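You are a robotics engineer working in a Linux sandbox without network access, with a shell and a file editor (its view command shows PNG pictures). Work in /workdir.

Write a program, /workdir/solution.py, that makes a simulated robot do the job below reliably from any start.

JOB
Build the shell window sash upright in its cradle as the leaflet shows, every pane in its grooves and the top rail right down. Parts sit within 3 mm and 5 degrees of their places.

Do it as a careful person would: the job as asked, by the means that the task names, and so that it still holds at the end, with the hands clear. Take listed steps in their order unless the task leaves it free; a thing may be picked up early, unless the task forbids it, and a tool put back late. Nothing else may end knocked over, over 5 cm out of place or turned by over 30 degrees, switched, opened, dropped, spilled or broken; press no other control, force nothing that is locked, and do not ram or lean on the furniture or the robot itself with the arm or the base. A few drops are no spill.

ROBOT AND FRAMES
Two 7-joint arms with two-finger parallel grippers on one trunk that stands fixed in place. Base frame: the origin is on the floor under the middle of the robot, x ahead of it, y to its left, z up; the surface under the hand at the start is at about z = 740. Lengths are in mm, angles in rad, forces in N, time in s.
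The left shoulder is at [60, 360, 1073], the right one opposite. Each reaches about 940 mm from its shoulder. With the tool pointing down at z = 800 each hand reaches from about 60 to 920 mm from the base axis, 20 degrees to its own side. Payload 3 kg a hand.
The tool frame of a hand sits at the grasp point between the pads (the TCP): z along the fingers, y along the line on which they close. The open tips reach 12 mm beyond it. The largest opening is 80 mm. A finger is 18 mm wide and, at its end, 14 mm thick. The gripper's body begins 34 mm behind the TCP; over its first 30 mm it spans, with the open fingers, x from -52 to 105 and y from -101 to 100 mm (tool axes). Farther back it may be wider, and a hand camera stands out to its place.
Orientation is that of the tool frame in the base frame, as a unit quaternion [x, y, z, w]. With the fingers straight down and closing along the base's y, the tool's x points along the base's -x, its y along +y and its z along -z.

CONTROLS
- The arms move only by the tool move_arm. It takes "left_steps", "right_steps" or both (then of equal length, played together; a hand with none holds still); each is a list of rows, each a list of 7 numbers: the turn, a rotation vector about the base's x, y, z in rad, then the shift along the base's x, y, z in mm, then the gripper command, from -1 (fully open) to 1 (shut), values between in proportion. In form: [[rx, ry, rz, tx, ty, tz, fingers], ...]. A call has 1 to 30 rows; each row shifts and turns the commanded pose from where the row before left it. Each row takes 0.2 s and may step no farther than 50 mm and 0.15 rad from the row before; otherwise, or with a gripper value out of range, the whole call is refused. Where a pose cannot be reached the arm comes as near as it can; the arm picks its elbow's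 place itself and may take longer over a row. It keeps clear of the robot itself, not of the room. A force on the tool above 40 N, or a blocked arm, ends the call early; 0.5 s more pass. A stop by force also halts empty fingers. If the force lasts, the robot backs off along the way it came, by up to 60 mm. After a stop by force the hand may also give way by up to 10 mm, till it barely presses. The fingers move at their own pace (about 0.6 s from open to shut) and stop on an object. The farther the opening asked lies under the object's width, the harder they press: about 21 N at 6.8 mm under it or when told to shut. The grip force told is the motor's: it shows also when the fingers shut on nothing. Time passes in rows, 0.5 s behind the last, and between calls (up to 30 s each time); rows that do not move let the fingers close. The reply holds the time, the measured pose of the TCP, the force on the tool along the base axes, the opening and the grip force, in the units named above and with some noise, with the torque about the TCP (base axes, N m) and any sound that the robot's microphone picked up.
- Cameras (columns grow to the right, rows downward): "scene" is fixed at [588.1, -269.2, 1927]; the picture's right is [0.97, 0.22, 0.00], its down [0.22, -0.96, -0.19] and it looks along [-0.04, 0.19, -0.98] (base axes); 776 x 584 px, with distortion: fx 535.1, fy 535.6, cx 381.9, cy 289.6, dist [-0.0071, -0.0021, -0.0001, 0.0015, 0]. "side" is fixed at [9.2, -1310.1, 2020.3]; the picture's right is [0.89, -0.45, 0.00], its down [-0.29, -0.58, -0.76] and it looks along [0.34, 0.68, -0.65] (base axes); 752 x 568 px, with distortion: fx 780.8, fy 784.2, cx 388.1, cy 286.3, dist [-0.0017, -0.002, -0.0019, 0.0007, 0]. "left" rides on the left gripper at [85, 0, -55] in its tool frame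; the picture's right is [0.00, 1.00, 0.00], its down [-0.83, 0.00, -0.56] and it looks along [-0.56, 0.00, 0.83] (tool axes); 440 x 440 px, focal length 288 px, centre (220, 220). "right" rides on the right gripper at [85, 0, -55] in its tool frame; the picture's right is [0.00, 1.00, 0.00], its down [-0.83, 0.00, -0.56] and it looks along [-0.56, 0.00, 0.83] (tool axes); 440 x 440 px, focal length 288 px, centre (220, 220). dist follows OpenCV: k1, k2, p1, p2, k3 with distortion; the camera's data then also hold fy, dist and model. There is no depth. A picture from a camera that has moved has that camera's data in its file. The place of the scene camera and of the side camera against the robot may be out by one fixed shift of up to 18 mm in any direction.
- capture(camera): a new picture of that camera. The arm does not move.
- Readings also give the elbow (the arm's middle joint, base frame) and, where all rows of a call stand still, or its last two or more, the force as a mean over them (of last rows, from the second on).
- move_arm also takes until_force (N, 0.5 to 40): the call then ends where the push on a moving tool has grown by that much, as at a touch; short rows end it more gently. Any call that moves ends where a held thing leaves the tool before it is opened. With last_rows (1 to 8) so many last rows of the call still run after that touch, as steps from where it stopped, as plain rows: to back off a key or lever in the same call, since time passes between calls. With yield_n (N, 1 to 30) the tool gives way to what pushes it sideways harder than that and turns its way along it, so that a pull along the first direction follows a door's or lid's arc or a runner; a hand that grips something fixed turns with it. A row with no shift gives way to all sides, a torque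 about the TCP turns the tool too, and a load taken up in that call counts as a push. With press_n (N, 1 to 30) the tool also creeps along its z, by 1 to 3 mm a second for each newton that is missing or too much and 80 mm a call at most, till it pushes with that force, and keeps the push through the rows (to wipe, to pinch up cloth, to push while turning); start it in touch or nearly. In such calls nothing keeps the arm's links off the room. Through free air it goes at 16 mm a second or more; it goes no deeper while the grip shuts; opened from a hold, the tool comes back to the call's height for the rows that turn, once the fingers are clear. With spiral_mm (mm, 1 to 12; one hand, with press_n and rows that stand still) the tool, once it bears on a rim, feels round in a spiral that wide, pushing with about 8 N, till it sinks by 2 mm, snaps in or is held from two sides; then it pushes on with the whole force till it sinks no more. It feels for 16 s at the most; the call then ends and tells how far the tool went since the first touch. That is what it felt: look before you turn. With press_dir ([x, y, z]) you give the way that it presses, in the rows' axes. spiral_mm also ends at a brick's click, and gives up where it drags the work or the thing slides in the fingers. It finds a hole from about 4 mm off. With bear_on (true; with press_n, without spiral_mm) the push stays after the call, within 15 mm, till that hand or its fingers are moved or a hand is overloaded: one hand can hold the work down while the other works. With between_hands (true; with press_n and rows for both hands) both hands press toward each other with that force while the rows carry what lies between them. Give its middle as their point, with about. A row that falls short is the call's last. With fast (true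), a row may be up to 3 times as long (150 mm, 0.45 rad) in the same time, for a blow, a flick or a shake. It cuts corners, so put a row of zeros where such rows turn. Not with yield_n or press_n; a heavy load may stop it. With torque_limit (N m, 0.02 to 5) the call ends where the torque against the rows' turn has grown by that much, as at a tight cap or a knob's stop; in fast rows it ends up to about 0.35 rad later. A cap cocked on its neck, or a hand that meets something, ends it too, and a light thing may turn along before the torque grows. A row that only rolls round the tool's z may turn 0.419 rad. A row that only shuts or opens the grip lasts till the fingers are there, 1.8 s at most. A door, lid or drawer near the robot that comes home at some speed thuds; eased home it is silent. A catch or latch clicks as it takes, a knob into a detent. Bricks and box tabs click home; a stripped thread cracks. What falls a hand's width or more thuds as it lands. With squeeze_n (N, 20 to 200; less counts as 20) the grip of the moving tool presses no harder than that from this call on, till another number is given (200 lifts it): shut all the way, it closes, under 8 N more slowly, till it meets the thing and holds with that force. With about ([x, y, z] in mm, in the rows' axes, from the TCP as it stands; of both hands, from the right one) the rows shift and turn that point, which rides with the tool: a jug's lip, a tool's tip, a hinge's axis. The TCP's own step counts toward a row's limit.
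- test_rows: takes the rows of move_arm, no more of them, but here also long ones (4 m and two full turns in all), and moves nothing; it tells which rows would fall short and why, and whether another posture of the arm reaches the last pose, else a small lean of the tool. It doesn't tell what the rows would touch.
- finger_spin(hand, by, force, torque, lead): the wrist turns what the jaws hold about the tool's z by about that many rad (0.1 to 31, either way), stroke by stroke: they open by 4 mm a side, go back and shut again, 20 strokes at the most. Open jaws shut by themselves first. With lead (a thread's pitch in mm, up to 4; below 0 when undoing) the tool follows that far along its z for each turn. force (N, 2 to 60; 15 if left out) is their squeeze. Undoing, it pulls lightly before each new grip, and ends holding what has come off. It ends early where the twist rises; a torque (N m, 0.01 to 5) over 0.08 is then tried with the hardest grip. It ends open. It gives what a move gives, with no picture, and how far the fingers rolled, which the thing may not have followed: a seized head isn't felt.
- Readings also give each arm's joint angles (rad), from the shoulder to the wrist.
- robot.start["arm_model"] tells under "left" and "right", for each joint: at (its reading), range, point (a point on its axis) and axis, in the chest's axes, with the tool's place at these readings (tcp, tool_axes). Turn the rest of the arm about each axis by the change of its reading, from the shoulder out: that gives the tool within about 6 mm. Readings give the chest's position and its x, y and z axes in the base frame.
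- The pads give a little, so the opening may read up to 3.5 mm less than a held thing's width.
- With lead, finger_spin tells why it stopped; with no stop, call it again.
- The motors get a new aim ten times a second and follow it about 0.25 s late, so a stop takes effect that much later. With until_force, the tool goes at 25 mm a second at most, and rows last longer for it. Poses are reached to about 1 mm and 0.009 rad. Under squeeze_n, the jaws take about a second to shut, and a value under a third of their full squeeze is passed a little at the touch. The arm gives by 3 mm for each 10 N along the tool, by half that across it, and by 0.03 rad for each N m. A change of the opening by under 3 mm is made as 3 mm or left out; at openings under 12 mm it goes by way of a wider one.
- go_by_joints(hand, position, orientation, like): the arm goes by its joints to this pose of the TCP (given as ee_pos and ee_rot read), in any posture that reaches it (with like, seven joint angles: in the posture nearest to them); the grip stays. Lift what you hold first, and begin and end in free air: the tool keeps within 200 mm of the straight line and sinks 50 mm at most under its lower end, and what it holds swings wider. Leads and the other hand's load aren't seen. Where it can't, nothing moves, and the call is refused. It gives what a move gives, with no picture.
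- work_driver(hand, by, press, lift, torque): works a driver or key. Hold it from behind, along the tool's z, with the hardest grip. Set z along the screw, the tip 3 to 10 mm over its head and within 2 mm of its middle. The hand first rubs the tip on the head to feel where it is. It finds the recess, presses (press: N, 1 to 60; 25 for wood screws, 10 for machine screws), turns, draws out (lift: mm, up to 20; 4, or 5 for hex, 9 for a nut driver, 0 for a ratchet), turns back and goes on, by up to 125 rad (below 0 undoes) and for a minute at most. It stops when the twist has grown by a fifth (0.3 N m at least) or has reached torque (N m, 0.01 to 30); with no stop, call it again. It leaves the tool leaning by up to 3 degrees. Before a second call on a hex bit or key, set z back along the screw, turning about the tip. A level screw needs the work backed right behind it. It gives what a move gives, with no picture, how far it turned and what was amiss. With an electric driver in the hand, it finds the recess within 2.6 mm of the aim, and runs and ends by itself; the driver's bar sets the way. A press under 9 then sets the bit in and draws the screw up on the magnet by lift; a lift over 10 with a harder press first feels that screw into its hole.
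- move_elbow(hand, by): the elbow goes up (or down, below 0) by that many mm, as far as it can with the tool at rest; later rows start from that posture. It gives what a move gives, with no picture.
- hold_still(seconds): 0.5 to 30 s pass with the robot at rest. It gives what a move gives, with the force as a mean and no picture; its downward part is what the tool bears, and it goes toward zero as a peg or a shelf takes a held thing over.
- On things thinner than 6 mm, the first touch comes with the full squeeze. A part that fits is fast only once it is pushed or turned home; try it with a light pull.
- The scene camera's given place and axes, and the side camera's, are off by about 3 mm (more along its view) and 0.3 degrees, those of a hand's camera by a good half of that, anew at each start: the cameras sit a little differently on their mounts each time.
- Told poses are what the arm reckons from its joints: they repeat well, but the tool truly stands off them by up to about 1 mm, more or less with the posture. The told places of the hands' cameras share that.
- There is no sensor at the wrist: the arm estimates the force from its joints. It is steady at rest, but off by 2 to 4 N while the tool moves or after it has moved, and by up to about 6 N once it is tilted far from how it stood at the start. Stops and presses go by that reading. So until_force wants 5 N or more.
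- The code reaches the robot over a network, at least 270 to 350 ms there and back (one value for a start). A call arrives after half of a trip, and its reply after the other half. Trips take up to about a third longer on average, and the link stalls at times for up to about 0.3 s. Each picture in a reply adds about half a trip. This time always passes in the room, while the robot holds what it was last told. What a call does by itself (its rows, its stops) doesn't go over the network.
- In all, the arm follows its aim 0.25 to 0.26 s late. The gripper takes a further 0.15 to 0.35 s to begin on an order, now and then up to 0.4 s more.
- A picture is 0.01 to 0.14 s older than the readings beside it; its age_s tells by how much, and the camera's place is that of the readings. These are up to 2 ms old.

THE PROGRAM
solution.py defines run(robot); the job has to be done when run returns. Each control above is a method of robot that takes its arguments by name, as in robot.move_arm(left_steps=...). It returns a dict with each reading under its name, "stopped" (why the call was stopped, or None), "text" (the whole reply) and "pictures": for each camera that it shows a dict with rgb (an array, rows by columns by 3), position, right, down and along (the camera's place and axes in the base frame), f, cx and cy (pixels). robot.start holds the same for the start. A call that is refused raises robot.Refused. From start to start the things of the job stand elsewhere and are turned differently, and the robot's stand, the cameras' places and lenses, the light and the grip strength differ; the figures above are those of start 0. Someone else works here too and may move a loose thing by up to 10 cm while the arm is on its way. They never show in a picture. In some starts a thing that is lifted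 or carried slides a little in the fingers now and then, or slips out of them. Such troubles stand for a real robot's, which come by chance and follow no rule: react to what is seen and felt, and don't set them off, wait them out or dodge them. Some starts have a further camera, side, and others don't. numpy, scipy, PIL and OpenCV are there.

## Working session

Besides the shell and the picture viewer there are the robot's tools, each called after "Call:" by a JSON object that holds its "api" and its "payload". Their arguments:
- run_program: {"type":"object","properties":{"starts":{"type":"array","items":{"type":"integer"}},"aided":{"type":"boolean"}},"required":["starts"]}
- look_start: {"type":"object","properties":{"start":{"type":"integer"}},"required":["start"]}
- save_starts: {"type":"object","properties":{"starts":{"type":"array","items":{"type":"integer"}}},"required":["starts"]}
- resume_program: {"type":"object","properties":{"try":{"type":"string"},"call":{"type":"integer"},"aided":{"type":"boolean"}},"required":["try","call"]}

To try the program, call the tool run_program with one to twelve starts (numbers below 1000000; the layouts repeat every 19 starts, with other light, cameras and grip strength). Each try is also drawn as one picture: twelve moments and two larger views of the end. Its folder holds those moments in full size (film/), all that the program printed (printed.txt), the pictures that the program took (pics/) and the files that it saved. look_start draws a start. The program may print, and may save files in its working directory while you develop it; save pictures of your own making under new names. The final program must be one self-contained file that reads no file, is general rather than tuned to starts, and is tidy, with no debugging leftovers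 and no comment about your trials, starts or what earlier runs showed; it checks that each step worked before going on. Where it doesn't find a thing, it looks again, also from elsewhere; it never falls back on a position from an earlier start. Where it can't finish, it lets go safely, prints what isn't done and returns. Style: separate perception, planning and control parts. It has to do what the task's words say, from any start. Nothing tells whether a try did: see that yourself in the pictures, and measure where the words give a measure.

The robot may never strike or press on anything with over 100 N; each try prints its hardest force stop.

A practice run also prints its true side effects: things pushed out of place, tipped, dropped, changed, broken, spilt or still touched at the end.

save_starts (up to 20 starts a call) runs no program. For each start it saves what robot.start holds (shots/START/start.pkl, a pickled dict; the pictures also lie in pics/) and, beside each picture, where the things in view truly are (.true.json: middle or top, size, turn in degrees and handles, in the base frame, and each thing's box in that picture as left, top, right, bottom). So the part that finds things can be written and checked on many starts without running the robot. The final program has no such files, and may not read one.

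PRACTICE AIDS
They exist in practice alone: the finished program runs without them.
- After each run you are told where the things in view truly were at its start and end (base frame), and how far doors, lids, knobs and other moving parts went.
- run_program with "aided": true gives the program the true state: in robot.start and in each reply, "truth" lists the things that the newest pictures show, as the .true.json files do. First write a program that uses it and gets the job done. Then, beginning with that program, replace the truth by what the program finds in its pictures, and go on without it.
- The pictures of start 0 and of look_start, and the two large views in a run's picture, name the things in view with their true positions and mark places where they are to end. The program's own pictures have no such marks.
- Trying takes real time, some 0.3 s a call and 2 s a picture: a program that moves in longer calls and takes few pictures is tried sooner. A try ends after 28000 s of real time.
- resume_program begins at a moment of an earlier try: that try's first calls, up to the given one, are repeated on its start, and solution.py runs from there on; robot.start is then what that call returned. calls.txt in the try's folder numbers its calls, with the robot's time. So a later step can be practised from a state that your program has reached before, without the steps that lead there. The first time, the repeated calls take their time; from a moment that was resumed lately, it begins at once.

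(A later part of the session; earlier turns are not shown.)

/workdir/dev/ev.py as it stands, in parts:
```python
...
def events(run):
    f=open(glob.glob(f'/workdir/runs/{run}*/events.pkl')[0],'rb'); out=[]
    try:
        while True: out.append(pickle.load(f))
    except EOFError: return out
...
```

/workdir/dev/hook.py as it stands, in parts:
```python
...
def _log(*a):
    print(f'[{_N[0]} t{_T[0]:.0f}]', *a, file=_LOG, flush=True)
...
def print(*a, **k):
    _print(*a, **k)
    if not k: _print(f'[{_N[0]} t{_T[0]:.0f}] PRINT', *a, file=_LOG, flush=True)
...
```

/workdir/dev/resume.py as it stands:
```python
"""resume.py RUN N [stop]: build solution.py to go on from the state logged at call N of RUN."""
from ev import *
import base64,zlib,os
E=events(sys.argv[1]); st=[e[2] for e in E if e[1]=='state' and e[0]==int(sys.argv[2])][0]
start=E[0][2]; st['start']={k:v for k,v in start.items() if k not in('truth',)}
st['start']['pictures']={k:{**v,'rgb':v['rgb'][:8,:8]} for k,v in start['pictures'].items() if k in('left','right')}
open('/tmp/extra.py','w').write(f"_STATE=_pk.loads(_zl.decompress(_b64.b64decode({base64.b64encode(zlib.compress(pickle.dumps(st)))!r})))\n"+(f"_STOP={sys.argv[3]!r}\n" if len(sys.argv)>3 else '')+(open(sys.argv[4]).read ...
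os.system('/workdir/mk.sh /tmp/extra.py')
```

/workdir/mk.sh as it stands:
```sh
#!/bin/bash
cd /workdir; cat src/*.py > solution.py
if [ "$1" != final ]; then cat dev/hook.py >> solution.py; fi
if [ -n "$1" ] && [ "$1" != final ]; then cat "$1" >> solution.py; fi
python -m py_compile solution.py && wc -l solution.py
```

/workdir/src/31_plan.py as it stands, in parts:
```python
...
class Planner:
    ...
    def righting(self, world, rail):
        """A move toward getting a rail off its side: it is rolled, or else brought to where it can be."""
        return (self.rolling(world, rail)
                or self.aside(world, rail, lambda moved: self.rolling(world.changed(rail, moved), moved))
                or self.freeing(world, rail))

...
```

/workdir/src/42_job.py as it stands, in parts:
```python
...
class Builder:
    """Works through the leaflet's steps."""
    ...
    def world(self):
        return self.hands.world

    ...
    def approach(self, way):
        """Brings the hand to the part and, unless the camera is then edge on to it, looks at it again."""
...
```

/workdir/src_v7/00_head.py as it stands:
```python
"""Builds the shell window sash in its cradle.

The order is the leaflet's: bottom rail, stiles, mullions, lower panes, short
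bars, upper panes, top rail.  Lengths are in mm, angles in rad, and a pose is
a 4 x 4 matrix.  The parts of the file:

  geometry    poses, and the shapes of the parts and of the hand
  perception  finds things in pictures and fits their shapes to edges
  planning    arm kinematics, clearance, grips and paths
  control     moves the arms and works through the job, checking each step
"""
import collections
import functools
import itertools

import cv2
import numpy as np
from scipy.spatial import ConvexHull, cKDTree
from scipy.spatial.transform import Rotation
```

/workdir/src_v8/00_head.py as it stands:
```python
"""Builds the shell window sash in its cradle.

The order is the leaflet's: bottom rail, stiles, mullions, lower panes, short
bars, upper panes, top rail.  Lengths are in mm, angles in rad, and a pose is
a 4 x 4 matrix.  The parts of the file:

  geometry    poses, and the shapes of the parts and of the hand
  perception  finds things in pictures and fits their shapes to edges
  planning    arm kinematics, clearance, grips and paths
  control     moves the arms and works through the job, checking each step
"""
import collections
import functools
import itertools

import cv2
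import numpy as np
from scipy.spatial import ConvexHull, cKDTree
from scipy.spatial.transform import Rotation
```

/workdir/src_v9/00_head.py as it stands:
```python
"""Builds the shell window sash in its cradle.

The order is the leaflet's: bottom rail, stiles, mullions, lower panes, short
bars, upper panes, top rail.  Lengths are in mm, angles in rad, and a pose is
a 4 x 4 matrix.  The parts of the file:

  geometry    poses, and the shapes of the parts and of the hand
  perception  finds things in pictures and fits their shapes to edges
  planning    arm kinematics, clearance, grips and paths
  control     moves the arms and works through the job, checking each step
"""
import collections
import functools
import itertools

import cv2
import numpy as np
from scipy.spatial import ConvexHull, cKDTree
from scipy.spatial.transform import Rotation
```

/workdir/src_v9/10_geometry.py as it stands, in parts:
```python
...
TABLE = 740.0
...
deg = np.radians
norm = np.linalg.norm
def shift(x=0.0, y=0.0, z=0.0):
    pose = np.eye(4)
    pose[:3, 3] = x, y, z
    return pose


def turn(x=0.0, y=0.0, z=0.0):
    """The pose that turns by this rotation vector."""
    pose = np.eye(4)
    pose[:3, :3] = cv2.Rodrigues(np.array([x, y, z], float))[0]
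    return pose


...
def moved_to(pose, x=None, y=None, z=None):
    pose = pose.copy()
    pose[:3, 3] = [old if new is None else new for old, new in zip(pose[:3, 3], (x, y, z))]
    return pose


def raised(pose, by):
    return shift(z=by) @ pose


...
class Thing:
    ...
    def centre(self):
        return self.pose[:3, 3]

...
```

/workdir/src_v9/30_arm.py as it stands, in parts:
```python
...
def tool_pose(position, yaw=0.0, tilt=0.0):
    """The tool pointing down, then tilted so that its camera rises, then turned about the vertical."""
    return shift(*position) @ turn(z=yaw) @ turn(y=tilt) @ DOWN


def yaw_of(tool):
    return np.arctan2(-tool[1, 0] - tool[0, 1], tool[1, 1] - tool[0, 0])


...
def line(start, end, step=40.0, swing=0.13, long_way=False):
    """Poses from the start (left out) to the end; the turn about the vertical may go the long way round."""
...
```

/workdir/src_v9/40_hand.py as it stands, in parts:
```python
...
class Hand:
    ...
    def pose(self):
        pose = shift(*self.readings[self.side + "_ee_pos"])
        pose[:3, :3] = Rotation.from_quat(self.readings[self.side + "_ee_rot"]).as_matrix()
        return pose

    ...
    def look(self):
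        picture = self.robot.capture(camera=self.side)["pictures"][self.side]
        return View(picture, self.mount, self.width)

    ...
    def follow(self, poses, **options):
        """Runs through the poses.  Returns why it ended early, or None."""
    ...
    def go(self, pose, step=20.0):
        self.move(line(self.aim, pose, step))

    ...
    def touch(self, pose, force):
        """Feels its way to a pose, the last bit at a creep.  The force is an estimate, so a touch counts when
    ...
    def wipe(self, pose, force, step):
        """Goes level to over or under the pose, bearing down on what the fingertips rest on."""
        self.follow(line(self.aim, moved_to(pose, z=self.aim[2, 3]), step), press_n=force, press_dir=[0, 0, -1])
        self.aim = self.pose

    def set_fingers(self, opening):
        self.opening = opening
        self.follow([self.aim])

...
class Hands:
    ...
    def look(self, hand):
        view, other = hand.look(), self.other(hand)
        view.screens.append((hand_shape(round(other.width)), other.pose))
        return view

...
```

View /workdir/runs/045_start143/film.png

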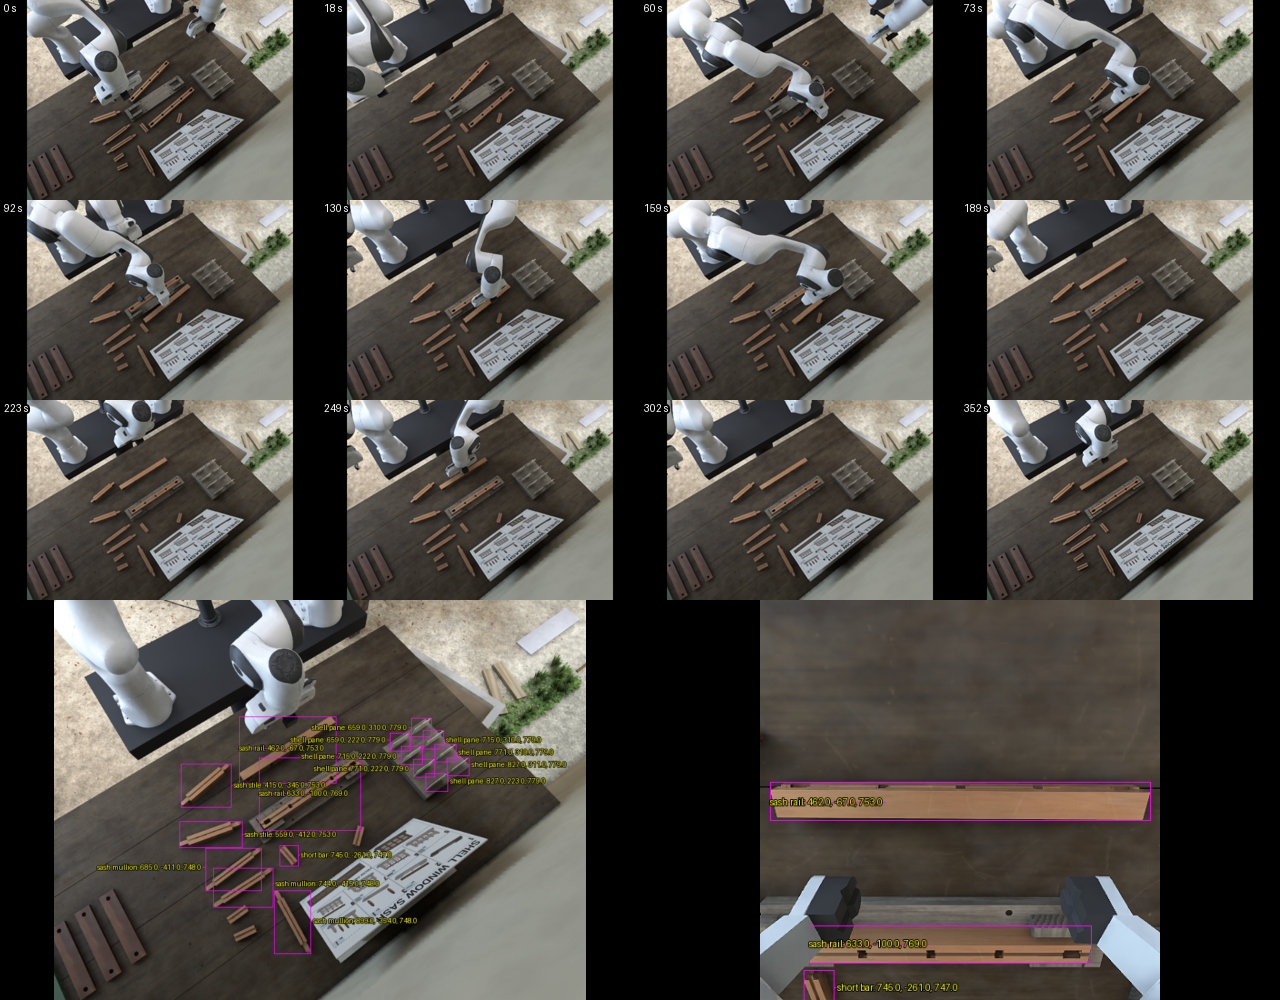

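```bash
cd /workdir/dev; cat ev.py; python - <<'EOF'
from ev import *
E=events('045_start143')
for e in E:
    if e[1]=='call' and e[0] in (72,73,74,86,87,88,101,102,116):
        print(e[0], e[2], {k:(len(v) if 'steps' in k else v) for k,v in e[3].items()})
        print(e[4]['text'][:900])
EOF
grep -n 'RAIL_HALF\|"rail"' ../src/00_head.py ../src/10_geometry.py
```

```text
from util import *
def events(run):
    f=open(glob.glob(f'/workdir/runs/{run}*/events.pkl')[0],'rb'); out=[]
    try:
        while True: out.append(pickle.load(f))
    except EOFError: return out
def pic(E,n):
    return next(list(e[4]['pictures'].values())[0] for e in E if e[0]==n and e[1]=='call')
def crop(S,p,point,half=60,sc=4):
    v=S['View'](p); c=v.project(np.array(point,float)); 
    M=np.array([[sc,0,half*sc-c[0]*sc],[0,sc,half*sc-c[1]*sc]]); im=cv2.warpAffine(p['rgb'][:,:,::-1].copy(),M,(2*half*sc,2*half*sc),flags=cv2.INTER_CUBIC)
    return im[::-1,::-1].copy() if p['down'][2]>0 else im
72 move_arm {'left_steps': 2, 'until_force': 7}
time: 206.7
left_ee_pos: [442.4, -65.5, 778.1]
left_ee_rot: [0.002, 1.0, -0.001, 0.002]
left_ft_force: [0.8, 0.0, 1.8]
left_wrist_torque: [0.14, -0.14, 0.09]
left_grip_width: 0.0
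left_grip_force: 24.1
left_joint angles: [-1.508, -0.796, 2.372, 2.049, 0.913, 0.674, 0.248]
left_elbow: [100.0, 89.9, 1251.8]
right_ee_pos: [300.4, -559.8, 1079.6]
right_ee_rot: [-0.003, 1.0, -0.001, -0.001]
right_ft_force: [-0.3, 0.1, 0.3]
right_wrist_torque: [0.06, 0.0, -0.05]
right_grip_width: 39.9
right_grip_force: 0.1
right_joint angles: [-0.71, -0.773, 0.016, 2.735, 0.009, 1.182, -0.707]
right_elbow: [-62.0, -254.0, 1356.9]
left joints allow a turn about the tool's z of: [4.189, -1.92]
chest position: [-0.1, 0.1, 1072.7]
chest axes: [[1.0, 0.0, 0.0], [0.0, 1.0, 0.0], [0.0, 0.0, 1.0]]
stopped in row 2 (left hand): the force on the tool changed by as much as was asked; the commanded pose now lies on the row
73 move_arm {'left_steps': 18, 'press_n': 10, 'press_dir': [0, 0, -1]}
time: 211.1
left_ee_pos: [399.2, -65.0, 752.4]
left_ee_rot: [0.001, 1.0, 0.0, -0.001]
left_ft_force: [3.8, 1.3, 3.8]
left_wrist_torque: [0.14, -0.01, 0.1]
left_grip_width: 0.0
left_grip_force: 24.6
left_joint angles: [-1.452, -0.799, 2.419, 2.119, 0.984, 0.607, 0.244]
left_elbow: [82.0, 86.1, 1248.9]
right_ee_pos: [300.4, -559.9, 1079.6]
right_ee_rot: [-0.003, 1.0, -0.001, -0.001]
right_ft_force: [-0.3, -0.2, -0.1]
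right_wrist_torque: [0.1, 0.01, -0.05]
right_grip_width: 39.9
right_grip_force: 0.1
right_joint angles: [-0.71, -0.773, 0.016, 2.735, 0.009, 1.182, -0.707]
right_elbow: [-62.0, -254.0, 1356.9]
left joints allow a turn about the tool's z of: [4.189, -1.92]
chest position: [-0.1, 0.1, 1072.7]
chest axes: [[1.0, 0.0, 0.0], [0.0, 1.0, 0.0], [0.0, 0.0, 1.0]]
74 move_arm {'left_steps': 4}
time: 212.7
left_ee_pos: [397.7, -65.2, 826.1]
left_ee_rot: [0.001, 1.0, 0.0, -0.002]
left_ft_force: [0.6, -0.7, -0.5]
left_wrist_torque: [0.19, 0.1, -0.1]
left_grip_width: 0.0
left_grip_force: 23.9
left_joint angles: [-1.312, -0.656, 2.241, 2.183, 0.841, 0.702, 0.333]
left_elbow: [63.0, 118.0, 1292.0]
right_ee_pos: [300.5, -560.0, 1079.5]
right_ee_rot: [-0.003, 1.0, -0.001, -0.001]
right_ft_force: [-0.2, -0.3, -0.2]
right_wrist_torque: [0.1, 0.02, -0.05]
right_grip_width: 39.9
right_grip_force: 0.0
right_joint angles: [-0.71, -0.773, 0.016, 2.735, 0.009, 1.182, -0.707]
right_elbow: [-62.0, -254.0, 1356.9]
left joints allow a turn about the tool's z of: [4.363, -1.92]
chest position: [-0.1, -0.0, 1072.7]
chest axes: [[1.0, 0.0, 0.0], [0.0, 1.0, 0.0001], [0.0, -0.0001, 1.0]]
86 move_arm {'left_steps': 2, 'until_force': 7}
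time: 248.7
left_ee_pos: [442.2, -66.8, 777.9]
left_ee_rot: [0.002, 1.0, 0.0, 0.002]
left_ft_force: [0.0, 0.7, 1.1]
left_wrist_torque: [-0.18, -0.15, 0.05]
left_grip_width: 0.0
left_grip_force: 24.1
left_joint angles: [0.15, 0.735, 0.661, 2.058, -0.794, 0.618, 1.361]
left_elbow: [310.0, 271.0, 1264.1]
right_ee_pos: [299.7, -560.2, 1080.4]
right_ee_rot: [0.001, 1.0, 0.0, 0.001]
right_ft_force: [0.0, -0.6, 0.0]
right_wrist_torque: [0.01, -0.04, -0.05]
right_grip_width: 80.2
right_grip_force: 0.0
right_joint angles: [-0.756, -0.777, 0.054, 2.735, 0.042, 1.183, -0.731]
right_elbow: [-55.0, -245.0, 1356.1]
left joints allow a turn about the tool's z of: [5.236, -1.92]
chest position: [-0.1, 0.1, 1072.7]
chest axes: [[1.0, 0.0, 0.0], [0.0, 1.0, 0.0], [0.0, 0.0, 1.0]]
stopped in row 2 (left hand): the force on the tool changed by as much as was asked; the commanded pose now lies on the row's li
87 move_arm {'left_steps': 18, 'press_n': 10, 'press_dir': [0, 0, -1]}
time: 253.1
left_ee_pos: [397.1, -67.2, 753.9]
left_ee_rot: [0.001, 1.0, -0.002, -0.001]
left_ft_force: [2.1, -0.4, 1.5]
left_wrist_torque: [0.03, 0.02, -0.08]
left_grip_width: 0.0
left_grip_force: 24.3
left_joint angles: [0.218, 0.731, 0.614, 2.135, -0.848, 0.534, 1.473]
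left_elbow: [305.0, 256.9, 1263.0]
right_ee_pos: [299.7, -560.2, 1080.4]
right_ee_rot: [0.001, 1.0, 0.0, 0.001]
right_ft_force: [0.6, -0.2, -0.2]
right_wrist_torque: [-0.07, 0.03, -0.05]
right_grip_width: 80.2
right_grip_force: 0.0
right_joint angles: [-0.756, -0.777, 0.054, 2.735, 0.042, 1.183, -0.731]
right_elbow: [-56.0, -245.0, 1355.9]
left joints allow a turn about the tool's z of: [5.236, -1.92]
chest position: [-0.1, 0.1, 1072.7]
chest axes: [[1.0, 0.0, 0.0], [0.0, 1.0, 0.0], [0.0, 0.0, 1.0]]
88 move_arm {'left_steps': 4}
time: 254.7
left_ee_pos: [397.0, -67.2, 829.2]
left_ee_rot: [0.001, 1.0, -0.002, -0.001]
left_ft_force: [0.8, 0.0, -0.7]
left_wrist_torque: [0.02, -0.26, -0.11]
left_grip_width: 0.0
left_grip_force: 24.2
left_joint angles: [0.103, 0.562, 0.766, 2.201, -0.675, 0.627, 1.361]
left_elbow: [271.9, 280.9, 1309.0]
right_ee_pos: [299.9, -560.2, 1080.3]
right_ee_rot: [0.001, 1.0, 0.0, 0.001]
right_ft_force: [0.5, -0.2, 0.1]
right_wrist_torque: [-0.06, 0.05, -0.06]
right_grip_width: 80.2
right_grip_force: 0.1
right_joint angles: [-0.756, -0.777, 0.052, 2.735, 0.042, 1.183, -0.731]
right_elbow: [-55.1, -245.0, 1356.2]
left joints allow a turn about the tool's z of: [5.236, -1.92]
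chest position: [-0.0, 0.1, 1072.7]
chest axes: [[1.0, 0.0, -0.0001], [0.0, 1.0, 0.0], [0.0001, 0.0, 1.0]]
101 move_arm {'left_steps': 18, 'press_n': 10, 'press_dir': [0, 0, -1]}
time: 294.9
left_ee_pos: [398.1, -66.6, 755.3]
left_ee_rot: [-0.003, 1.0, 0.0, 0.0]
left_ft_force: [1.1, 0.9, 0.4]
left_wrist_torque: [-0.14, -0.01, 0.03]
left_grip_width: 0.0
left_grip_force: 24.9
left_joint angles: [0.356, 0.668, 0.48, 2.155, -0.686, 0.469, 1.379]
left_elbow: [284.0, 236.0, 1274.9]
right_ee_pos: [299.9, -559.9, 1080.7]
right_ee_rot: [0.001, 1.0, -0.001, 0.0]
right_ft_force: [1.5, 0.3, -1.1]
right_wrist_torque: [-0.04, 0.23, -0.05]
right_grip_width: 80.2
right_grip_force: 0.1
right_joint angles: [-0.805, -0.78, 0.098, 2.735, 0.073, 1.185, -0.761]
right_elbow: [-48.1, -235.9, 1355.0]
left joints allow a turn about the tool's z of: [5.236, -1.92]
chest position: [-0.1, 0.1, 1072.7]
chest axes: [[1.0, 0.0, 0.0], [0.0, 1.0, 0.0], [0.0, 0.0, 1.0]]
102 move_arm {'left_steps': 4}
time: 296.6
left_ee_pos: [397.7, -66.6, 829.7]
left_ee_rot: [-0.003, 1.0, 0.0, 0.0]
left_ft_force: [0.1, 0.2, -1.3]
left_wrist_torque: [-0.21, -0.28, -0.2]
left_grip_width: 0.0
left_grip_force: 23.9
left_joint angles: [0.251, 0.494, 0.618, 2.215, -0.529, 0.578, 1.272]
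left_elbow: [251.0, 262.2, 1318.9]
right_ee_pos: [299.9, -559.9, 1080.6]
right_ee_rot: [0.001, 1.0, -0.001, 0.0]
right_ft_force: [1.7, -0.1, -0.9]
right_wrist_torque: [-0.04, 0.24, -0.02]
right_grip_width: 80.2
right_grip_force: 0.0
right_joint angles: [-0.805, -0.78, 0.098, 2.733, 0.073, 1.185, -0.761]
right_elbow: [-48.1, -235.9, 1355.0]
left joints allow a turn about the tool's z of: [5.236, -1.92]
chest position: [-0.0, 0.1, 1072.7]
chest axes: [[1.0, 0.0, -0.0001], [0.0, 1.0, 0.0], [0.0001, 0.0, 1.0]]
116 move_arm {'left_steps': 18, 'press_n': 10, 'press_dir': [0, 0, -1]}
time: 335.8
left_ee_pos: [403.2, -67.1, 752.0]
left_ee_rot: [-0.003, 1.0, -0.002, 0.001]
left_ft_force: [7.8, 3.8, 10.9]
left_wrist_torque: [0.06, 0.15, -0.04]
left_grip_width: 0.0
left_grip_force: 24.0
left_joint angles: [0.232, 0.733, 0.593, 2.124, -0.838, 0.525, 1.466]
left_elbow: [305.0, 255.0, 1262.2]
right_ee_pos: [300.0, -559.7, 1080.6]
right_ee_rot: [-0.003, 1.0, -0.002, 0.003]
right_ft_force: [1.0, -0.8, 0.7]
right_wrist_torque: [0.05, 0.12, -0.12]
right_grip_width: 80.2
right_grip_force: 0.1
right_joint angles: [-0.85, -0.787, 0.138, 2.737, 0.106, 1.183, -0.796]
right_elbow: [-40.9, -228.0, 1353.8]
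left joints allow a turn about the tool's z of: [5.236, -1.92]
chest position: [-0.1, 0.2, 1072.7]
chest axes: [[1.0, -0.0001, 0.0], [0.0001, 1.0, -0.0001], [0.0, 0.0001, 1.0]]
../src/10_geometry.py:184:RAIL_HALF = (176.0, 13.0, 14.0)
../src/10_geometry.py:192:    x, y, z = RAIL_HALF
../src/10_geometry.py:254:    "rail": rail_shape(),
```

```bash
cd /workdir/dev; cat > /tmp/x.py <<'EOF'
def _rail_truth():
    near = [x for x in (_TRUTH[0] or []) if 'rail' in x['name'] and x['centre'][0] < 600]
    return near and {k: v for k, v in near[0].items() if k not in ('name', 'box', 'size')}
def _b(self):
    rail = min((p for p in self.world.loose if p.kind == 'rail'), key=lambda p: norm(p.centre[:2] - (457, -65)))
    way = self.planner.righting(self.world, rail)
    hand = self.hands[way.side]
    self.approach(way)
    hand.set_fingers(0)
    hand.go(raised(way.take, 25))
    hand.touch(raised(way.take, -3), 7)
    _log('touch', hand.pose[:3, 3], hand.aim[:3, 3], _rail_truth())
    hand.follow([hand.aim] * 5, press_n=12, press_dir=[0, 0, -1], bear_on=True)
    hand.aim = hand.pose
    _log('pre', hand.pose[:3, 3], hand.readings[hand.side + '_ft_force'], _rail_truth())
    for k in range(8):
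        hand.follow(line(hand.aim, shift(-4.4) @ hand.aim, 1.5), press_n=12, press_dir=[0, 0, -1], bear_on=True)
        hand.aim = hand.pose
        hand.look()
        _log('step', k, hand.pose[:3, 3], hand.readings[hand.side + '_ft_force'], _rail_truth())
    hand.go(raised(hand.aim, 70))
    hand.look()
    _log('end', _rail_truth())
    raise _Done
Builder.build = _b
EOF
python resume.py 044_start143 64 NOSTOP /tmp/x.py
```

```text
2525 solution.py
```

Call:
{"api": "resume_program", "payload": {"try": "044_start143", "call": 64, "aided": true}}

```text
start 143: the program ran to its end; ended at 226 s after 27 calls; force stops 0; side effects: none; picture: runs/046_start143/film.png
truly, at the start (base frame, mm): sash rail middle [522.0, -65.0, 754.0], turned -76.0 degrees; sash rail middle [740.0, -56.0, 754.0], turned -84.0 degrees; sash stile middle [415.0, -345.0, 753.0], turned -81.0 degrees; sash mullion middle [685.0, -411.0, 748.0], turned -88.0 degrees; sash mullion middle [744.0, -415.0, 748.0], turned -92.0 degrees; sash mullion middle [899.0, -354.0, 748.0], turned -5.0 degrees; sash stile middle [559.0, -412.0, 753.0], turned -105.0 degrees; shell pane middle [659.0, 310.0, 779.0], turned -90.0 degrees; shell pane middle [659.0, 222.0, 779.0], turned -90.0 degrees; shell pane middle [715.0, 310.0, 779.0], turned -90.0 degrees; shell pane middle [715.0, 222.0, 779.0], turned -90.0 degrees; shell pane middle [771.0, 310.0, 779.0], turned -90.0 degrees; shell pane middle [771.0, 222.0, 779.0], turned -90.0 degrees; shell pane middle [827.0, 311.0, 779.0], turned -90.0 degrees; shell pane middle [827.0, 223.0, 779.0], turned -90.0 degrees; short bar middle [745.0, -261.0, 747.0], turned -175.0 degrees
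truly, at the end (base frame, mm): sash rail middle [633.0, -100.0, 769.0], turned -90.0 degrees; sash rail middle [460.0, -67.0, 753.0], turned -90.0 degrees; sash stile middle [415.0, -345.0, 753.0], turned -81.0 degrees; sash mullion middle [685.0, -411.0, 748.0], turned -88.0 degrees; sash mullion middle [744.0, -415.0, 748.0], turned -92.0 degrees; sash mullion middle [899.0, -354.0, 748.0], turned -5.0 degrees; sash stile middle [559.0, -412.0, 753.0], turned -105.0 degrees; shell pane middle [659.0, 310.0, 779.0], turned -90.0 degrees; shell pane middle [659.0, 222.0, 779.0], turned -90.0 degrees; shell pane middle [715.0, 310.0, 779.0], turned -90.0 degrees; shell pane middle [715.0, 222.0, 779.0], turned -90.0 degrees; shell pane middle [771.0, 310.0, 779.0], turned -90.0 degrees; shell pane middle [771.0, 222.0, 779.0], turned -90.0 degrees; shell pane middle [827.0, 311.0, 779.0], turned -90.0 degrees; shell pane middle [827.0, 223.0, 779.0], turned -90.0 degrees; short bar middle [745.0, -261.0, 747.0], turned -175.0 degrees
```

```bash
cd /workdir; cut -c1-260 runs/046_start143/log.txt | head -60; ls runs/046_start143/pics | grep png
```

```text
[64 t0]  fit camera_mount sash v1 0.00/0.00/0.00/0 [0. 0. 0.] [0. 0. 0.] 
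[64 t0]  fit camera_mount sash v1 0.00/0.00/0.00/0 [0. 0. 0.] [0. 0. 0.] 
[68 t199]  fit find_again rail v1 0.92/0.92/0.57/860 [-0.1 -1.1  0.2] [ 0.  -0.  -0.2]  truth-fit [ 0.1 -0.7 -0.2]
[69 t201]  fingers 0.0 24.1
[71 t205] move_arm {'until_force': 7} stopped in row 8 (left hand): the force on the tool changed by as much as was asked; the commanded pose now li
[71 t205]  feel 7 [0.6 0.6 2.9] [0.2 0.1 0. ] F [1.1, -0.3, 2.3]
[72 t206] move_arm {'until_force': 7} stopped in row 2 (left hand): the force on the tool changed by as much as was asked; the commanded pose now li
[72 t206]  feel 7 [0.2 0.3 2.9] [-0.  -0.4  0. ] F [1.0, 0.8, 1.5]
[72 t206] touch [442.6 -66.  778.3] [442.6 -66.  778.3] {'centre': [457.0, -67.0, 753.0], 'yaw': -90.0, 'tilt': 90, 'foot_top_z': [740.0, 766.0]}
[73 t208] pre [442.8 -66.  778.2] [-1.2, 1.0, 12.7] {'centre': [457.0, -67.0, 753.0], 'yaw': -90.0, 'tilt': 90, 'foot_top_z': [740.0, 766.0]}
[75 t210] step 0 [440.6 -66.1 778.5] [4.7, 1.2, 11.8] {'centre': [456.0, -67.0, 754.0], 'yaw': -90.0, 'tilt': 95, 'foot_top_z': [740.0, 768.0]}
[77 t212] step 1 [435.2 -66.  779.5] [2.9, 2.1, 12.7] {'centre': [453.0, -67.0, 756.0], 'yaw': -90.0, 'tilt': 106, 'foot_top_z': [740.0, 773.0]}
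[79 t214] step 2 [430.4 -66.  779.4] [2.0, 3.0, 11.4] {'centre': [450.0, -67.0, 758.0], 'yaw': -90.0, 'tilt': 116, 'foot_top_z': [740.0, 776.0]}
[81 t215] step 3 [424.7 -65.8 778.1] [-1.4, 2.6, 12.3] {'centre': [446.0, -67.0, 759.0], 'yaw': -90.0, 'tilt': 128, 'foot_top_z': [740.0, 778.0]}
[83 t217] step 4 [419.9 -65.6 772.2] [2.0, -0.3, 1.3] {'centre': [461.0, -67.0, 753.0], 'yaw': -90.0, 'tilt': 92, 'foot_top_z': [740.0, 767.0]}
[85 t219] step 5 [416.  -65.7 755.9] [1.5, 0.6, 1.8] {'centre': [460.0, -67.0, 753.0], 'yaw': -90.0, 'tilt': 90, 'foot_top_z': [740.0, 766.0]}
[87 t221] step 6 [415.4 -65.9 752.4] [7.3, 0.8, 9.9] {'centre': [460.0, -67.0, 753.0], 'yaw': -90.0, 'tilt': 90, 'foot_top_z': [740.0, 766.0]}
[89 t223] step 7 [412.1 -65.7 752.4] [12.2, 1.1, 10.1] {'centre': [460.0, -67.0, 753.0], 'yaw': -90.0, 'tilt': 90, 'foot_top_z': [740.0, 766.0]}
[91 t225] end {'centre': [460.0, -67.0, 753.0], 'yaw': -90.0, 'tilt': 90, 'foot_top_z': [740.0, 766.0]}
[91 t225] end wall 81
091_left.png
099_left.png
101_left.png
103_left.png
105_left.png
107_left.png
109_left.png
112_left.png
114_left.png
116_left.png
```

```bash
cd /workdir/dev; cat > /tmp/x.py <<'EOF'
def _rail_truth():
    near = [x for x in (_TRUTH[0] or []) if 'rail' in x['name'] and x['centre'][0] < 600]
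    return near and {k: v for k, v in near[0].items() if k not in ('name', 'box', 'size')}
def _b(self):
    rail = min((p for p in self.world.loose if p.kind == 'rail'), key=lambda p: norm(p.centre[:2] - (457, -65)))
    way = self.planner.righting(self.world, rail)
    hand = self.hands[way.side]
    self.approach(way)
    hand.set_fingers(0)
    base = way.take
    for d, force, rows in ((8, 10, 1), (8, 10, 1), (8, 10, 1), (8, 10, 1), (10, 10, 1), (10, 10, 1), (6, 10, 1), (6, 10, 1), (8, 6, 1), (8, 6, 1), (8, 10, 2), (8, 10, 2)):
        t = _rail_truth(); c = np.array(t['centre']); top = t['foot_top_z'][1]
        half = 14 if top < 767 else 13
        sign = -1 if c[0] > 440 else 1
        take = moved_to(base, x=c[0] + sign * (half - d + 9), y=c[1], z=top + 12)
        hand.go(raised(take, 40)); hand.go(raised(take, 15))
        hand.touch(raised(take, -3), 7)
        start = hand.aim
        hand.follow([start] * 5 + [shift(sign * 44 * (k + 1) / rows) @ start for k in range(rows)], press_n=force, press_dir=[0, 0, -1])
        hand.aim = hand.pose
        p = hand.pose[:3, 3]
        hand.go(raised(hand.aim, 50))
        hand.look()
        _log('RESULT', (d, force, rows), 'sign', sign, t, '->', _rail_truth(), p)
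    raise _Done
Builder.build = _b
EOF
python resume.py 044_start143 64 NOSTOP /tmp/x.py
```

```text
2526 solution.py
```

Call:
{"api": "resume_program", "payload": {"try": "044_start143", "call": 64, "aided": true}}

```text
start 143: the program ran to its end; ended at 322 s after 89 calls; force stops 3, the hardest at 40 N; side effects: none; picture: runs/047_start143/film.png
truly, at the start (base frame, mm): sash rail middle [522.0, -65.0, 754.0], turned -76.0 degrees; sash rail middle [740.0, -56.0, 754.0], turned -84.0 degrees; sash stile middle [415.0, -345.0, 753.0], turned -81.0 degrees; sash mullion middle [685.0, -411.0, 748.0], turned -88.0 degrees; sash mullion middle [744.0, -415.0, 748.0], turned -92.0 degrees; sash mullion middle [899.0, -354.0, 748.0], turned -5.0 degrees; sash stile middle [559.0, -412.0, 753.0], turned -105.0 degrees; shell pane middle [659.0, 310.0, 779.0], turned -90.0 degrees; shell pane middle [659.0, 222.0, 779.0], turned -90.0 degrees; shell pane middle [715.0, 310.0, 779.0], turned -90.0 degrees; shell pane middle [715.0, 222.0, 779.0], turned -90.0 degrees; shell pane middle [771.0, 310.0, 779.0], turned -90.0 degrees; shell pane middle [771.0, 222.0, 779.0], turned -90.0 degrees; shell pane middle [827.0, 311.0, 779.0], turned -90.0 degrees; shell pane middle [827.0, 223.0, 779.0], turned -90.0 degrees; short bar middle [745.0, -261.0, 747.0], turned -175.0 degrees
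truly, at the end (base frame, mm): sash rail middle [633.0, -100.0, 769.0], turned -90.0 degrees; sash rail middle [439.0, -67.0, 753.0], turned -78.0 degrees; sash stile middle [415.0, -345.0, 753.0], turned -81.0 degrees; sash mullion middle [685.0, -411.0, 748.0], turned -88.0 degrees; sash mullion middle [744.0, -415.0, 748.0], turned -92.0 degrees; sash mullion middle [899.0, -354.0, 748.0], turned -5.0 degrees; sash stile middle [559.0, -412.0, 753.0], turned -105.0 degrees; shell pane middle [659.0, 310.0, 779.0], turned -90.0 degrees; shell pane middle [659.0, 222.0, 779.0], turned -90.0 degrees; shell pane middle [715.0, 310.0, 779.0], turned -90.0 degrees; shell pane middle [715.0, 222.0, 779.0], turned -90.0 degrees; shell pane middle [771.0, 310.0, 779.0], turned -90.0 degrees; shell pane middle [771.0, 222.0, 779.0], turned -90.0 degrees; shell pane middle [827.0, 311.0, 779.0], turned -90.0 degrees; shell pane middle [827.0, 223.0, 779.0], turned -90.0 degrees; short bar middle [745.0, -261.0, 747.0], turned -175.0 degrees
```

```bash
cd /workdir; grep -v 'until_force\|feel' runs/047_start143/log.txt | cut -c1-300 | head -40
```

```text
[64 t0]  fit camera_mount sash v1 0.00/0.00/0.00/0 [0. 0. 0.] [0. 0. 0.] 
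[64 t0]  fit camera_mount sash v1 0.00/0.00/0.00/0 [0. 0. 0.] [0. 0. 0.] 
[68 t199]  fit find_again rail v1 0.96/0.94/0.58/863 [-0.2 -1.   0.1] [-0.  -0.  -0.2]  truth-fit [ 0.1 -0.8 -0.1]
[69 t201]  fingers 0.0 24.5
[74 t209] move_arm {'press_n': 10, 'press_dir': [0, 0, -1]} stopped in row 6 (left hand): the force on the tool passed its limit at 40 N (the readings are from after the 
[76 t211] RESULT (8, 10, 1) sign -1 {'centre': [457.0, -67.0, 753.0], 'yaw': -90.0, 'tilt': 90, 'foot_top_z': [740.0, 766.0]} -> {'centre': [438.0, -65.0, 753.0], 'yaw': -84.0, 'tilt': 90, 'foot_top_z': [740.0, 766.0]} [418.3 -66.4 778.4]
[83 t221] RESULT (8, 10, 1) sign 1 {'centre': [438.0, -65.0, 753.0], 'yaw': -84.0, 'tilt': 90, 'foot_top_z': [740.0, 766.0]} -> {'centre': [446.0, -66.0, 753.0], 'yaw': -84.0, 'tilt': 90, 'foot_top_z': [740.0, 766.0]} [495.6 -66.1 774.2]
[88 t231] move_arm {'press_n': 10, 'press_dir': [0, 0, -1]} stopped in row 6 (left hand): the force on the tool passed its limit at 40 N (the readings are from after the 
[90 t232] RESULT (8, 10, 1) sign -1 {'centre': [446.0, -66.0, 753.0], 'yaw': -84.0, 'tilt': 90, 'foot_top_z': [740.0, 766.0]} -> {'centre': [434.0, -64.0, 753.0], 'yaw': -85.0, 'tilt': 90, 'foot_top_z': [740.0, 766.0]} [417.5 -65.4 778.4]
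[97 t242] RESULT (8, 10, 1) sign 1 {'centre': [434.0, -64.0, 753.0], 'yaw': -85.0, 'tilt': 90, 'foot_top_z': [740.0, 766.0]} -> {'centre': [479.0, -64.0, 753.0], 'yaw': -84.0, 'tilt': 90, 'foot_top_z': [740.0, 766.0]} [493.6 -64.5 778.1]
[104 t252] RESULT (10, 10, 1) sign -1 {'centre': [479.0, -64.0, 753.0], 'yaw': -84.0, 'tilt': 90, 'foot_top_z': [740.0, 766.0]} -> {'centre': [441.0, -64.0, 753.0], 'yaw': -83.0, 'tilt': 90, 'foot_top_z': [740.0, 766.0]} [422.7 -65.7 777.8]
[111 t262] RESULT (10, 10, 1) sign -1 {'centre': [441.0, -64.0, 753.0], 'yaw': -83.0, 'tilt': 90, 'foot_top_z': [740.0, 766.0]} -> {'centre': [398.0, -65.0, 753.0], 'yaw': -82.0, 'tilt': 90, 'foot_top_z': [740.0, 766.0]} [384.4 -64.4 778.2]
[118 t272] RESULT (6, 10, 1) sign 1 {'centre': [398.0, -65.0, 753.0], 'yaw': -82.0, 'tilt': 90, 'foot_top_z': [740.0, 766.0]} -> {'centre': [438.0, -65.0, 753.0], 'yaw': -79.0, 'tilt': 90, 'foot_top_z': [740.0, 766.0]} [459.3 -64.7 778.1]
[125 t282] RESULT (6, 10, 1) sign 1 {'centre': [438.0, -65.0, 753.0], 'yaw': -79.0, 'tilt': 90, 'foot_top_z': [740.0, 766.0]} -> {'centre': [480.0, -65.0, 753.0], 'yaw': -78.0, 'tilt': 90, 'foot_top_z': [740.0, 766.0]} [499.3 -65.3 778. ]
[132 t292] RESULT (8, 6, 1) sign -1 {'centre': [480.0, -65.0, 753.0], 'yaw': -78.0, 'tilt': 90, 'foot_top_z': [740.0, 766.0]} -> {'centre': [438.0, -66.0, 753.0], 'yaw': -78.0, 'tilt': 90, 'foot_top_z': [740.0, 766.0]} [421.4 -65.9 778.1]
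[137 t299] move_arm {'press_n': 6, 'press_dir': [0, 0, -1]} stopped in row 2 (left hand): the force on the tool passed its limit at 40 N (the readings are from after the 
[139 t301] RESULT (8, 6, 1) sign 1 {'centre': [438.0, -66.0, 753.0], 'yaw': -78.0, 'tilt': 90, 'foot_top_z': [740.0, 766.0]} -> {'centre': [438.0, -67.0, 753.0], 'yaw': -78.0, 'tilt': 90, 'foot_top_z': [740.0, 766.0]} [452.7 -65.3 778.1]
[146 t311] RESULT (8, 10, 2) sign 1 {'centre': [438.0, -67.0, 753.0], 'yaw': -78.0, 'tilt': 90, 'foot_top_z': [740.0, 766.0]} -> {'centre': [481.0, -67.0, 753.0], 'yaw': -78.0, 'tilt': 90, 'foot_top_z': [740.0, 766.0]} [496.8 -68.4 778.2]
[153 t321] RESULT (8, 10, 2) sign -1 {'centre': [481.0, -67.0, 753.0], 'yaw': -78.0, 'tilt': 90, 'foot_top_z': [740.0, 766.0]} -> {'centre': [439.0, -67.0, 753.0], 'yaw': -78.0, 'tilt': 90, 'foot_top_z': [740.0, 766.0]} [423.3 -67.3 778. ]
[153 t321] end wall 267
```

```bash
cd /workdir/dev; cat > /tmp/x.py <<'EOF'
def _rail_truth():
    near = [x for x in (_TRUTH[0] or []) if 'rail' in x['name'] and x['centre'][0] < 600]
    return near and {k: v for k, v in near[0].items() if k not in ('name', 'box', 'size')}
def _b(self):
    rail = min((p for p in self.world.loose if p.kind == 'rail'), key=lambda p: norm(p.centre[:2] - (457, -65)))
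    way = self.planner.righting(self.world, rail)
    hand = self.hands[way.side]
    self.approach(way)
    hand.set_fingers(0)
    todo = [(15, 16), (15, 13), (15, 18), (22, 16), (22, 13), (10, 15)]
    for n in range(13):
        if not todo: break
        t = _rail_truth(); c = np.array(t['centre']); top = t['foot_top_z'][1]
        side = top < 767
        beta, d = todo.pop(0) if side else (15, 14)
        half = 14 if side else 13
        floor = shift(c[0], c[1], TABLE) @ turn(z=deg(t['yaw']))
        sign = np.sign(floor[0, 1]) * (-1 if c[0] > 440 else 1)
        takes = [floor @ shift(0, sign * half, top - TABLE) @ turn(x=-sign * deg(beta)) @ shift(0, -sign * (d - 9), 12) @ tool_pose((0, 0, 0), y) for y in (np.pi / 2, -np.pi / 2)]
        take = min(takes, key=lambda one: abs(yaw_of(one)))
        hand.go(raised(take, 40)); hand.go(raised(take, 15))
        hand.touch(raised(take, -3), 7)
        h = (hand.pose - take)[2, 3]
        hand.wipe(shift(*(sign * 44 * floor[:3, 1])) @ take, 10, 2.5)
        p = hand.pose[:3, 3]
        hand.go(raised(hand.aim, 60))
        hand.look()
        _log('RESULT', (beta, d), 'sign', sign, f'h {h:.1f}', t, '->', _rail_truth(), p)
    raise _Done
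Builder.build = _b
EOF
python resume.py 044_start143 64 NOSTOP /tmp/x.py
```

```text
2530 solution.py
```

Call:
{"api": "resume_program", "payload": {"try": "044_start143", "call": 64, "aided": true}}

```text
start 143: the program ran to its end; ended at 320 s after 68 calls; force stops 0; side effects: none; picture: runs/048_start143/film.png
truly, at the start (base frame, mm): sash rail middle [522.0, -65.0, 754.0], turned -76.0 degrees; sash rail middle [740.0, -56.0, 754.0], turned -84.0 degrees; sash stile middle [415.0, -345.0, 753.0], turned -81.0 degrees; sash mullion middle [685.0, -411.0, 748.0], turned -88.0 degrees; sash mullion middle [744.0, -415.0, 748.0], turned -92.0 degrees; sash mullion middle [899.0, -354.0, 748.0], turned -5.0 degrees; sash stile middle [559.0, -412.0, 753.0], turned -105.0 degrees; shell pane middle [659.0, 310.0, 779.0], turned -90.0 degrees; shell pane middle [659.0, 222.0, 779.0], turned -90.0 degrees; shell pane middle [715.0, 310.0, 779.0], turned -90.0 degrees; shell pane middle [715.0, 222.0, 779.0], turned -90.0 degrees; shell pane middle [771.0, 310.0, 779.0], turned -90.0 degrees; shell pane middle [771.0, 222.0, 779.0], turned -90.0 degrees; shell pane middle [827.0, 311.0, 779.0], turned -90.0 degrees; shell pane middle [827.0, 223.0, 779.0], turned -90.0 degrees; short bar middle [745.0, -261.0, 747.0], turned -175.0 degrees
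truly, at the end (base frame, mm): sash rail middle [633.0, -100.0, 769.0], turned -90.0 degrees; sash rail middle [428.0, -66.0, 754.0], turned -90.0 degrees; sash stile middle [415.0, -345.0, 753.0], turned -81.0 degrees; sash mullion middle [685.0, -411.0, 748.0], turned -88.0 degrees; sash mullion middle [744.0, -415.0, 748.0], turned -92.0 degrees; sash mullion middle [899.0, -354.0, 748.0], turned -5.0 degrees; sash stile middle [559.0, -412.0, 753.0], turned -105.0 degrees; shell pane middle [659.0, 310.0, 779.0], turned -90.0 degrees; shell pane middle [659.0, 222.0, 779.0], turned -90.0 degrees; shell pane middle [715.0, 310.0, 779.0], turned -90.0 degrees; shell pane middle [715.0, 222.0, 779.0], turned -90.0 degrees; shell pane middle [771.0, 310.0, 779.0], turned -90.0 degrees; shell pane middle [771.0, 222.0, 779.0], turned -90.0 degrees; shell pane middle [827.0, 311.0, 779.0], turned -90.0 degrees; shell pane middle [827.0, 223.0, 779.0], turned -90.0 degrees; short bar middle [745.0, -261.0, 747.0], turned -175.0 degrees
```

```bash
cd /workdir; grep -v 'until_force\|feel' runs/048_start143/log.txt | cut -c1-300 | head -40
```

```text
[64 t0]  fit camera_mount sash v1 0.00/0.00/0.00/0 [0. 0. 0.] [0. 0. 0.] 
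[64 t0]  fit camera_mount sash v1 0.00/0.00/0.00/0 [0. 0. 0.] [0. 0. 0.] 
[68 t200]  fit find_again rail v1 0.95/0.93/0.58/863 [-0.1 -1.2  0.2] [ 0.  -0.  -0.2]  truth-fit [ 0.1 -0.6 -0.2]
[69 t202]  fingers 0.0 24.4
[76 t215] RESULT (15, 16) sign -1.0 h 0.3 {'centre': [457.0, -67.0, 753.0], 'yaw': -90.0, 'tilt': 90, 'foot_top_z': [740.0, 766.0]} -> {'centre': [436.0, -67.0, 754.0], 'yaw': -90.0, 'tilt': 180, 'foot_top_z': [740.0, 768.0]} [402.2 -66.6 757.7]
[83 t228] RESULT (15, 14) sign 1.0 h 0.1 {'centre': [436.0, -67.0, 754.0], 'yaw': -90.0, 'tilt': 180, 'foot_top_z': [740.0, 768.0]} -> {'centre': [454.0, -68.0, 753.0], 'yaw': -91.0, 'tilt': 90, 'foot_top_z': [740.0, 766.0]} [491.2 -66.8 759. ]
[90 t241] RESULT (15, 13) sign -1.0 h -0.2 {'centre': [454.0, -68.0, 753.0], 'yaw': -91.0, 'tilt': 90, 'foot_top_z': [740.0, 766.0]} -> {'centre': [455.0, -68.0, 753.0], 'yaw': -91.0, 'tilt': 90, 'foot_top_z': [740.0, 766.0]} [396.6 -66.2 756.3]
[97 t254] RESULT (15, 18) sign -1.0 h 2.2 {'centre': [455.0, -68.0, 753.0], 'yaw': -91.0, 'tilt': 90, 'foot_top_z': [740.0, 766.0]} -> {'centre': [395.0, -66.0, 754.0], 'yaw': -89.0, 'tilt': 180, 'foot_top_z': [740.0, 768.0]} [405.9 -67.  781.9]
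[104 t267] RESULT (15, 14) sign 1.0 h 0.3 {'centre': [395.0, -66.0, 754.0], 'yaw': -89.0, 'tilt': 180, 'foot_top_z': [740.0, 768.0]} -> {'centre': [415.0, -66.0, 753.0], 'yaw': -90.0, 'tilt': 90, 'foot_top_z': [740.0, 766.0]} [449.6 -64.8 761.1]
[111 t280] RESULT (22, 16) sign 1.0 h 0.1 {'centre': [415.0, -66.0, 753.0], 'yaw': -90.0, 'tilt': 90, 'foot_top_z': [740.0, 766.0]} -> {'centre': [414.0, -66.0, 753.0], 'yaw': -90.0, 'tilt': 90, 'foot_top_z': [740.0, 766.0]} [470.2 -65.5 756.9]
[118 t293] RESULT (22, 13) sign 1.0 h -0.0 {'centre': [414.0, -66.0, 753.0], 'yaw': -90.0, 'tilt': 90, 'foot_top_z': [740.0, 766.0]} -> {'centre': [432.0, -66.0, 754.0], 'yaw': -90.0, 'tilt': 0, 'foot_top_z': [740.0, 768.0]} [471.7 -66.2 759.4]
[125 t306] RESULT (15, 14) sign 1.0 h 0.2 {'centre': [432.0, -66.0, 754.0], 'yaw': -90.0, 'tilt': 0, 'foot_top_z': [740.0, 768.0]} -> {'centre': [449.0, -66.0, 753.0], 'yaw': -90.0, 'tilt': 90, 'foot_top_z': [740.0, 766.0]} [486.5 -66.1 758.1]
[132 t319] RESULT (10, 15) sign -1.0 h 0.2 {'centre': [449.0, -66.0, 753.0], 'yaw': -90.0, 'tilt': 90, 'foot_top_z': [740.0, 766.0]} -> {'centre': [428.0, -66.0, 754.0], 'yaw': -90.0, 'tilt': 0, 'foot_top_z': [740.0, 768.0]} [395.1 -65.4 759.6]
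[132 t319] end wall 307
```

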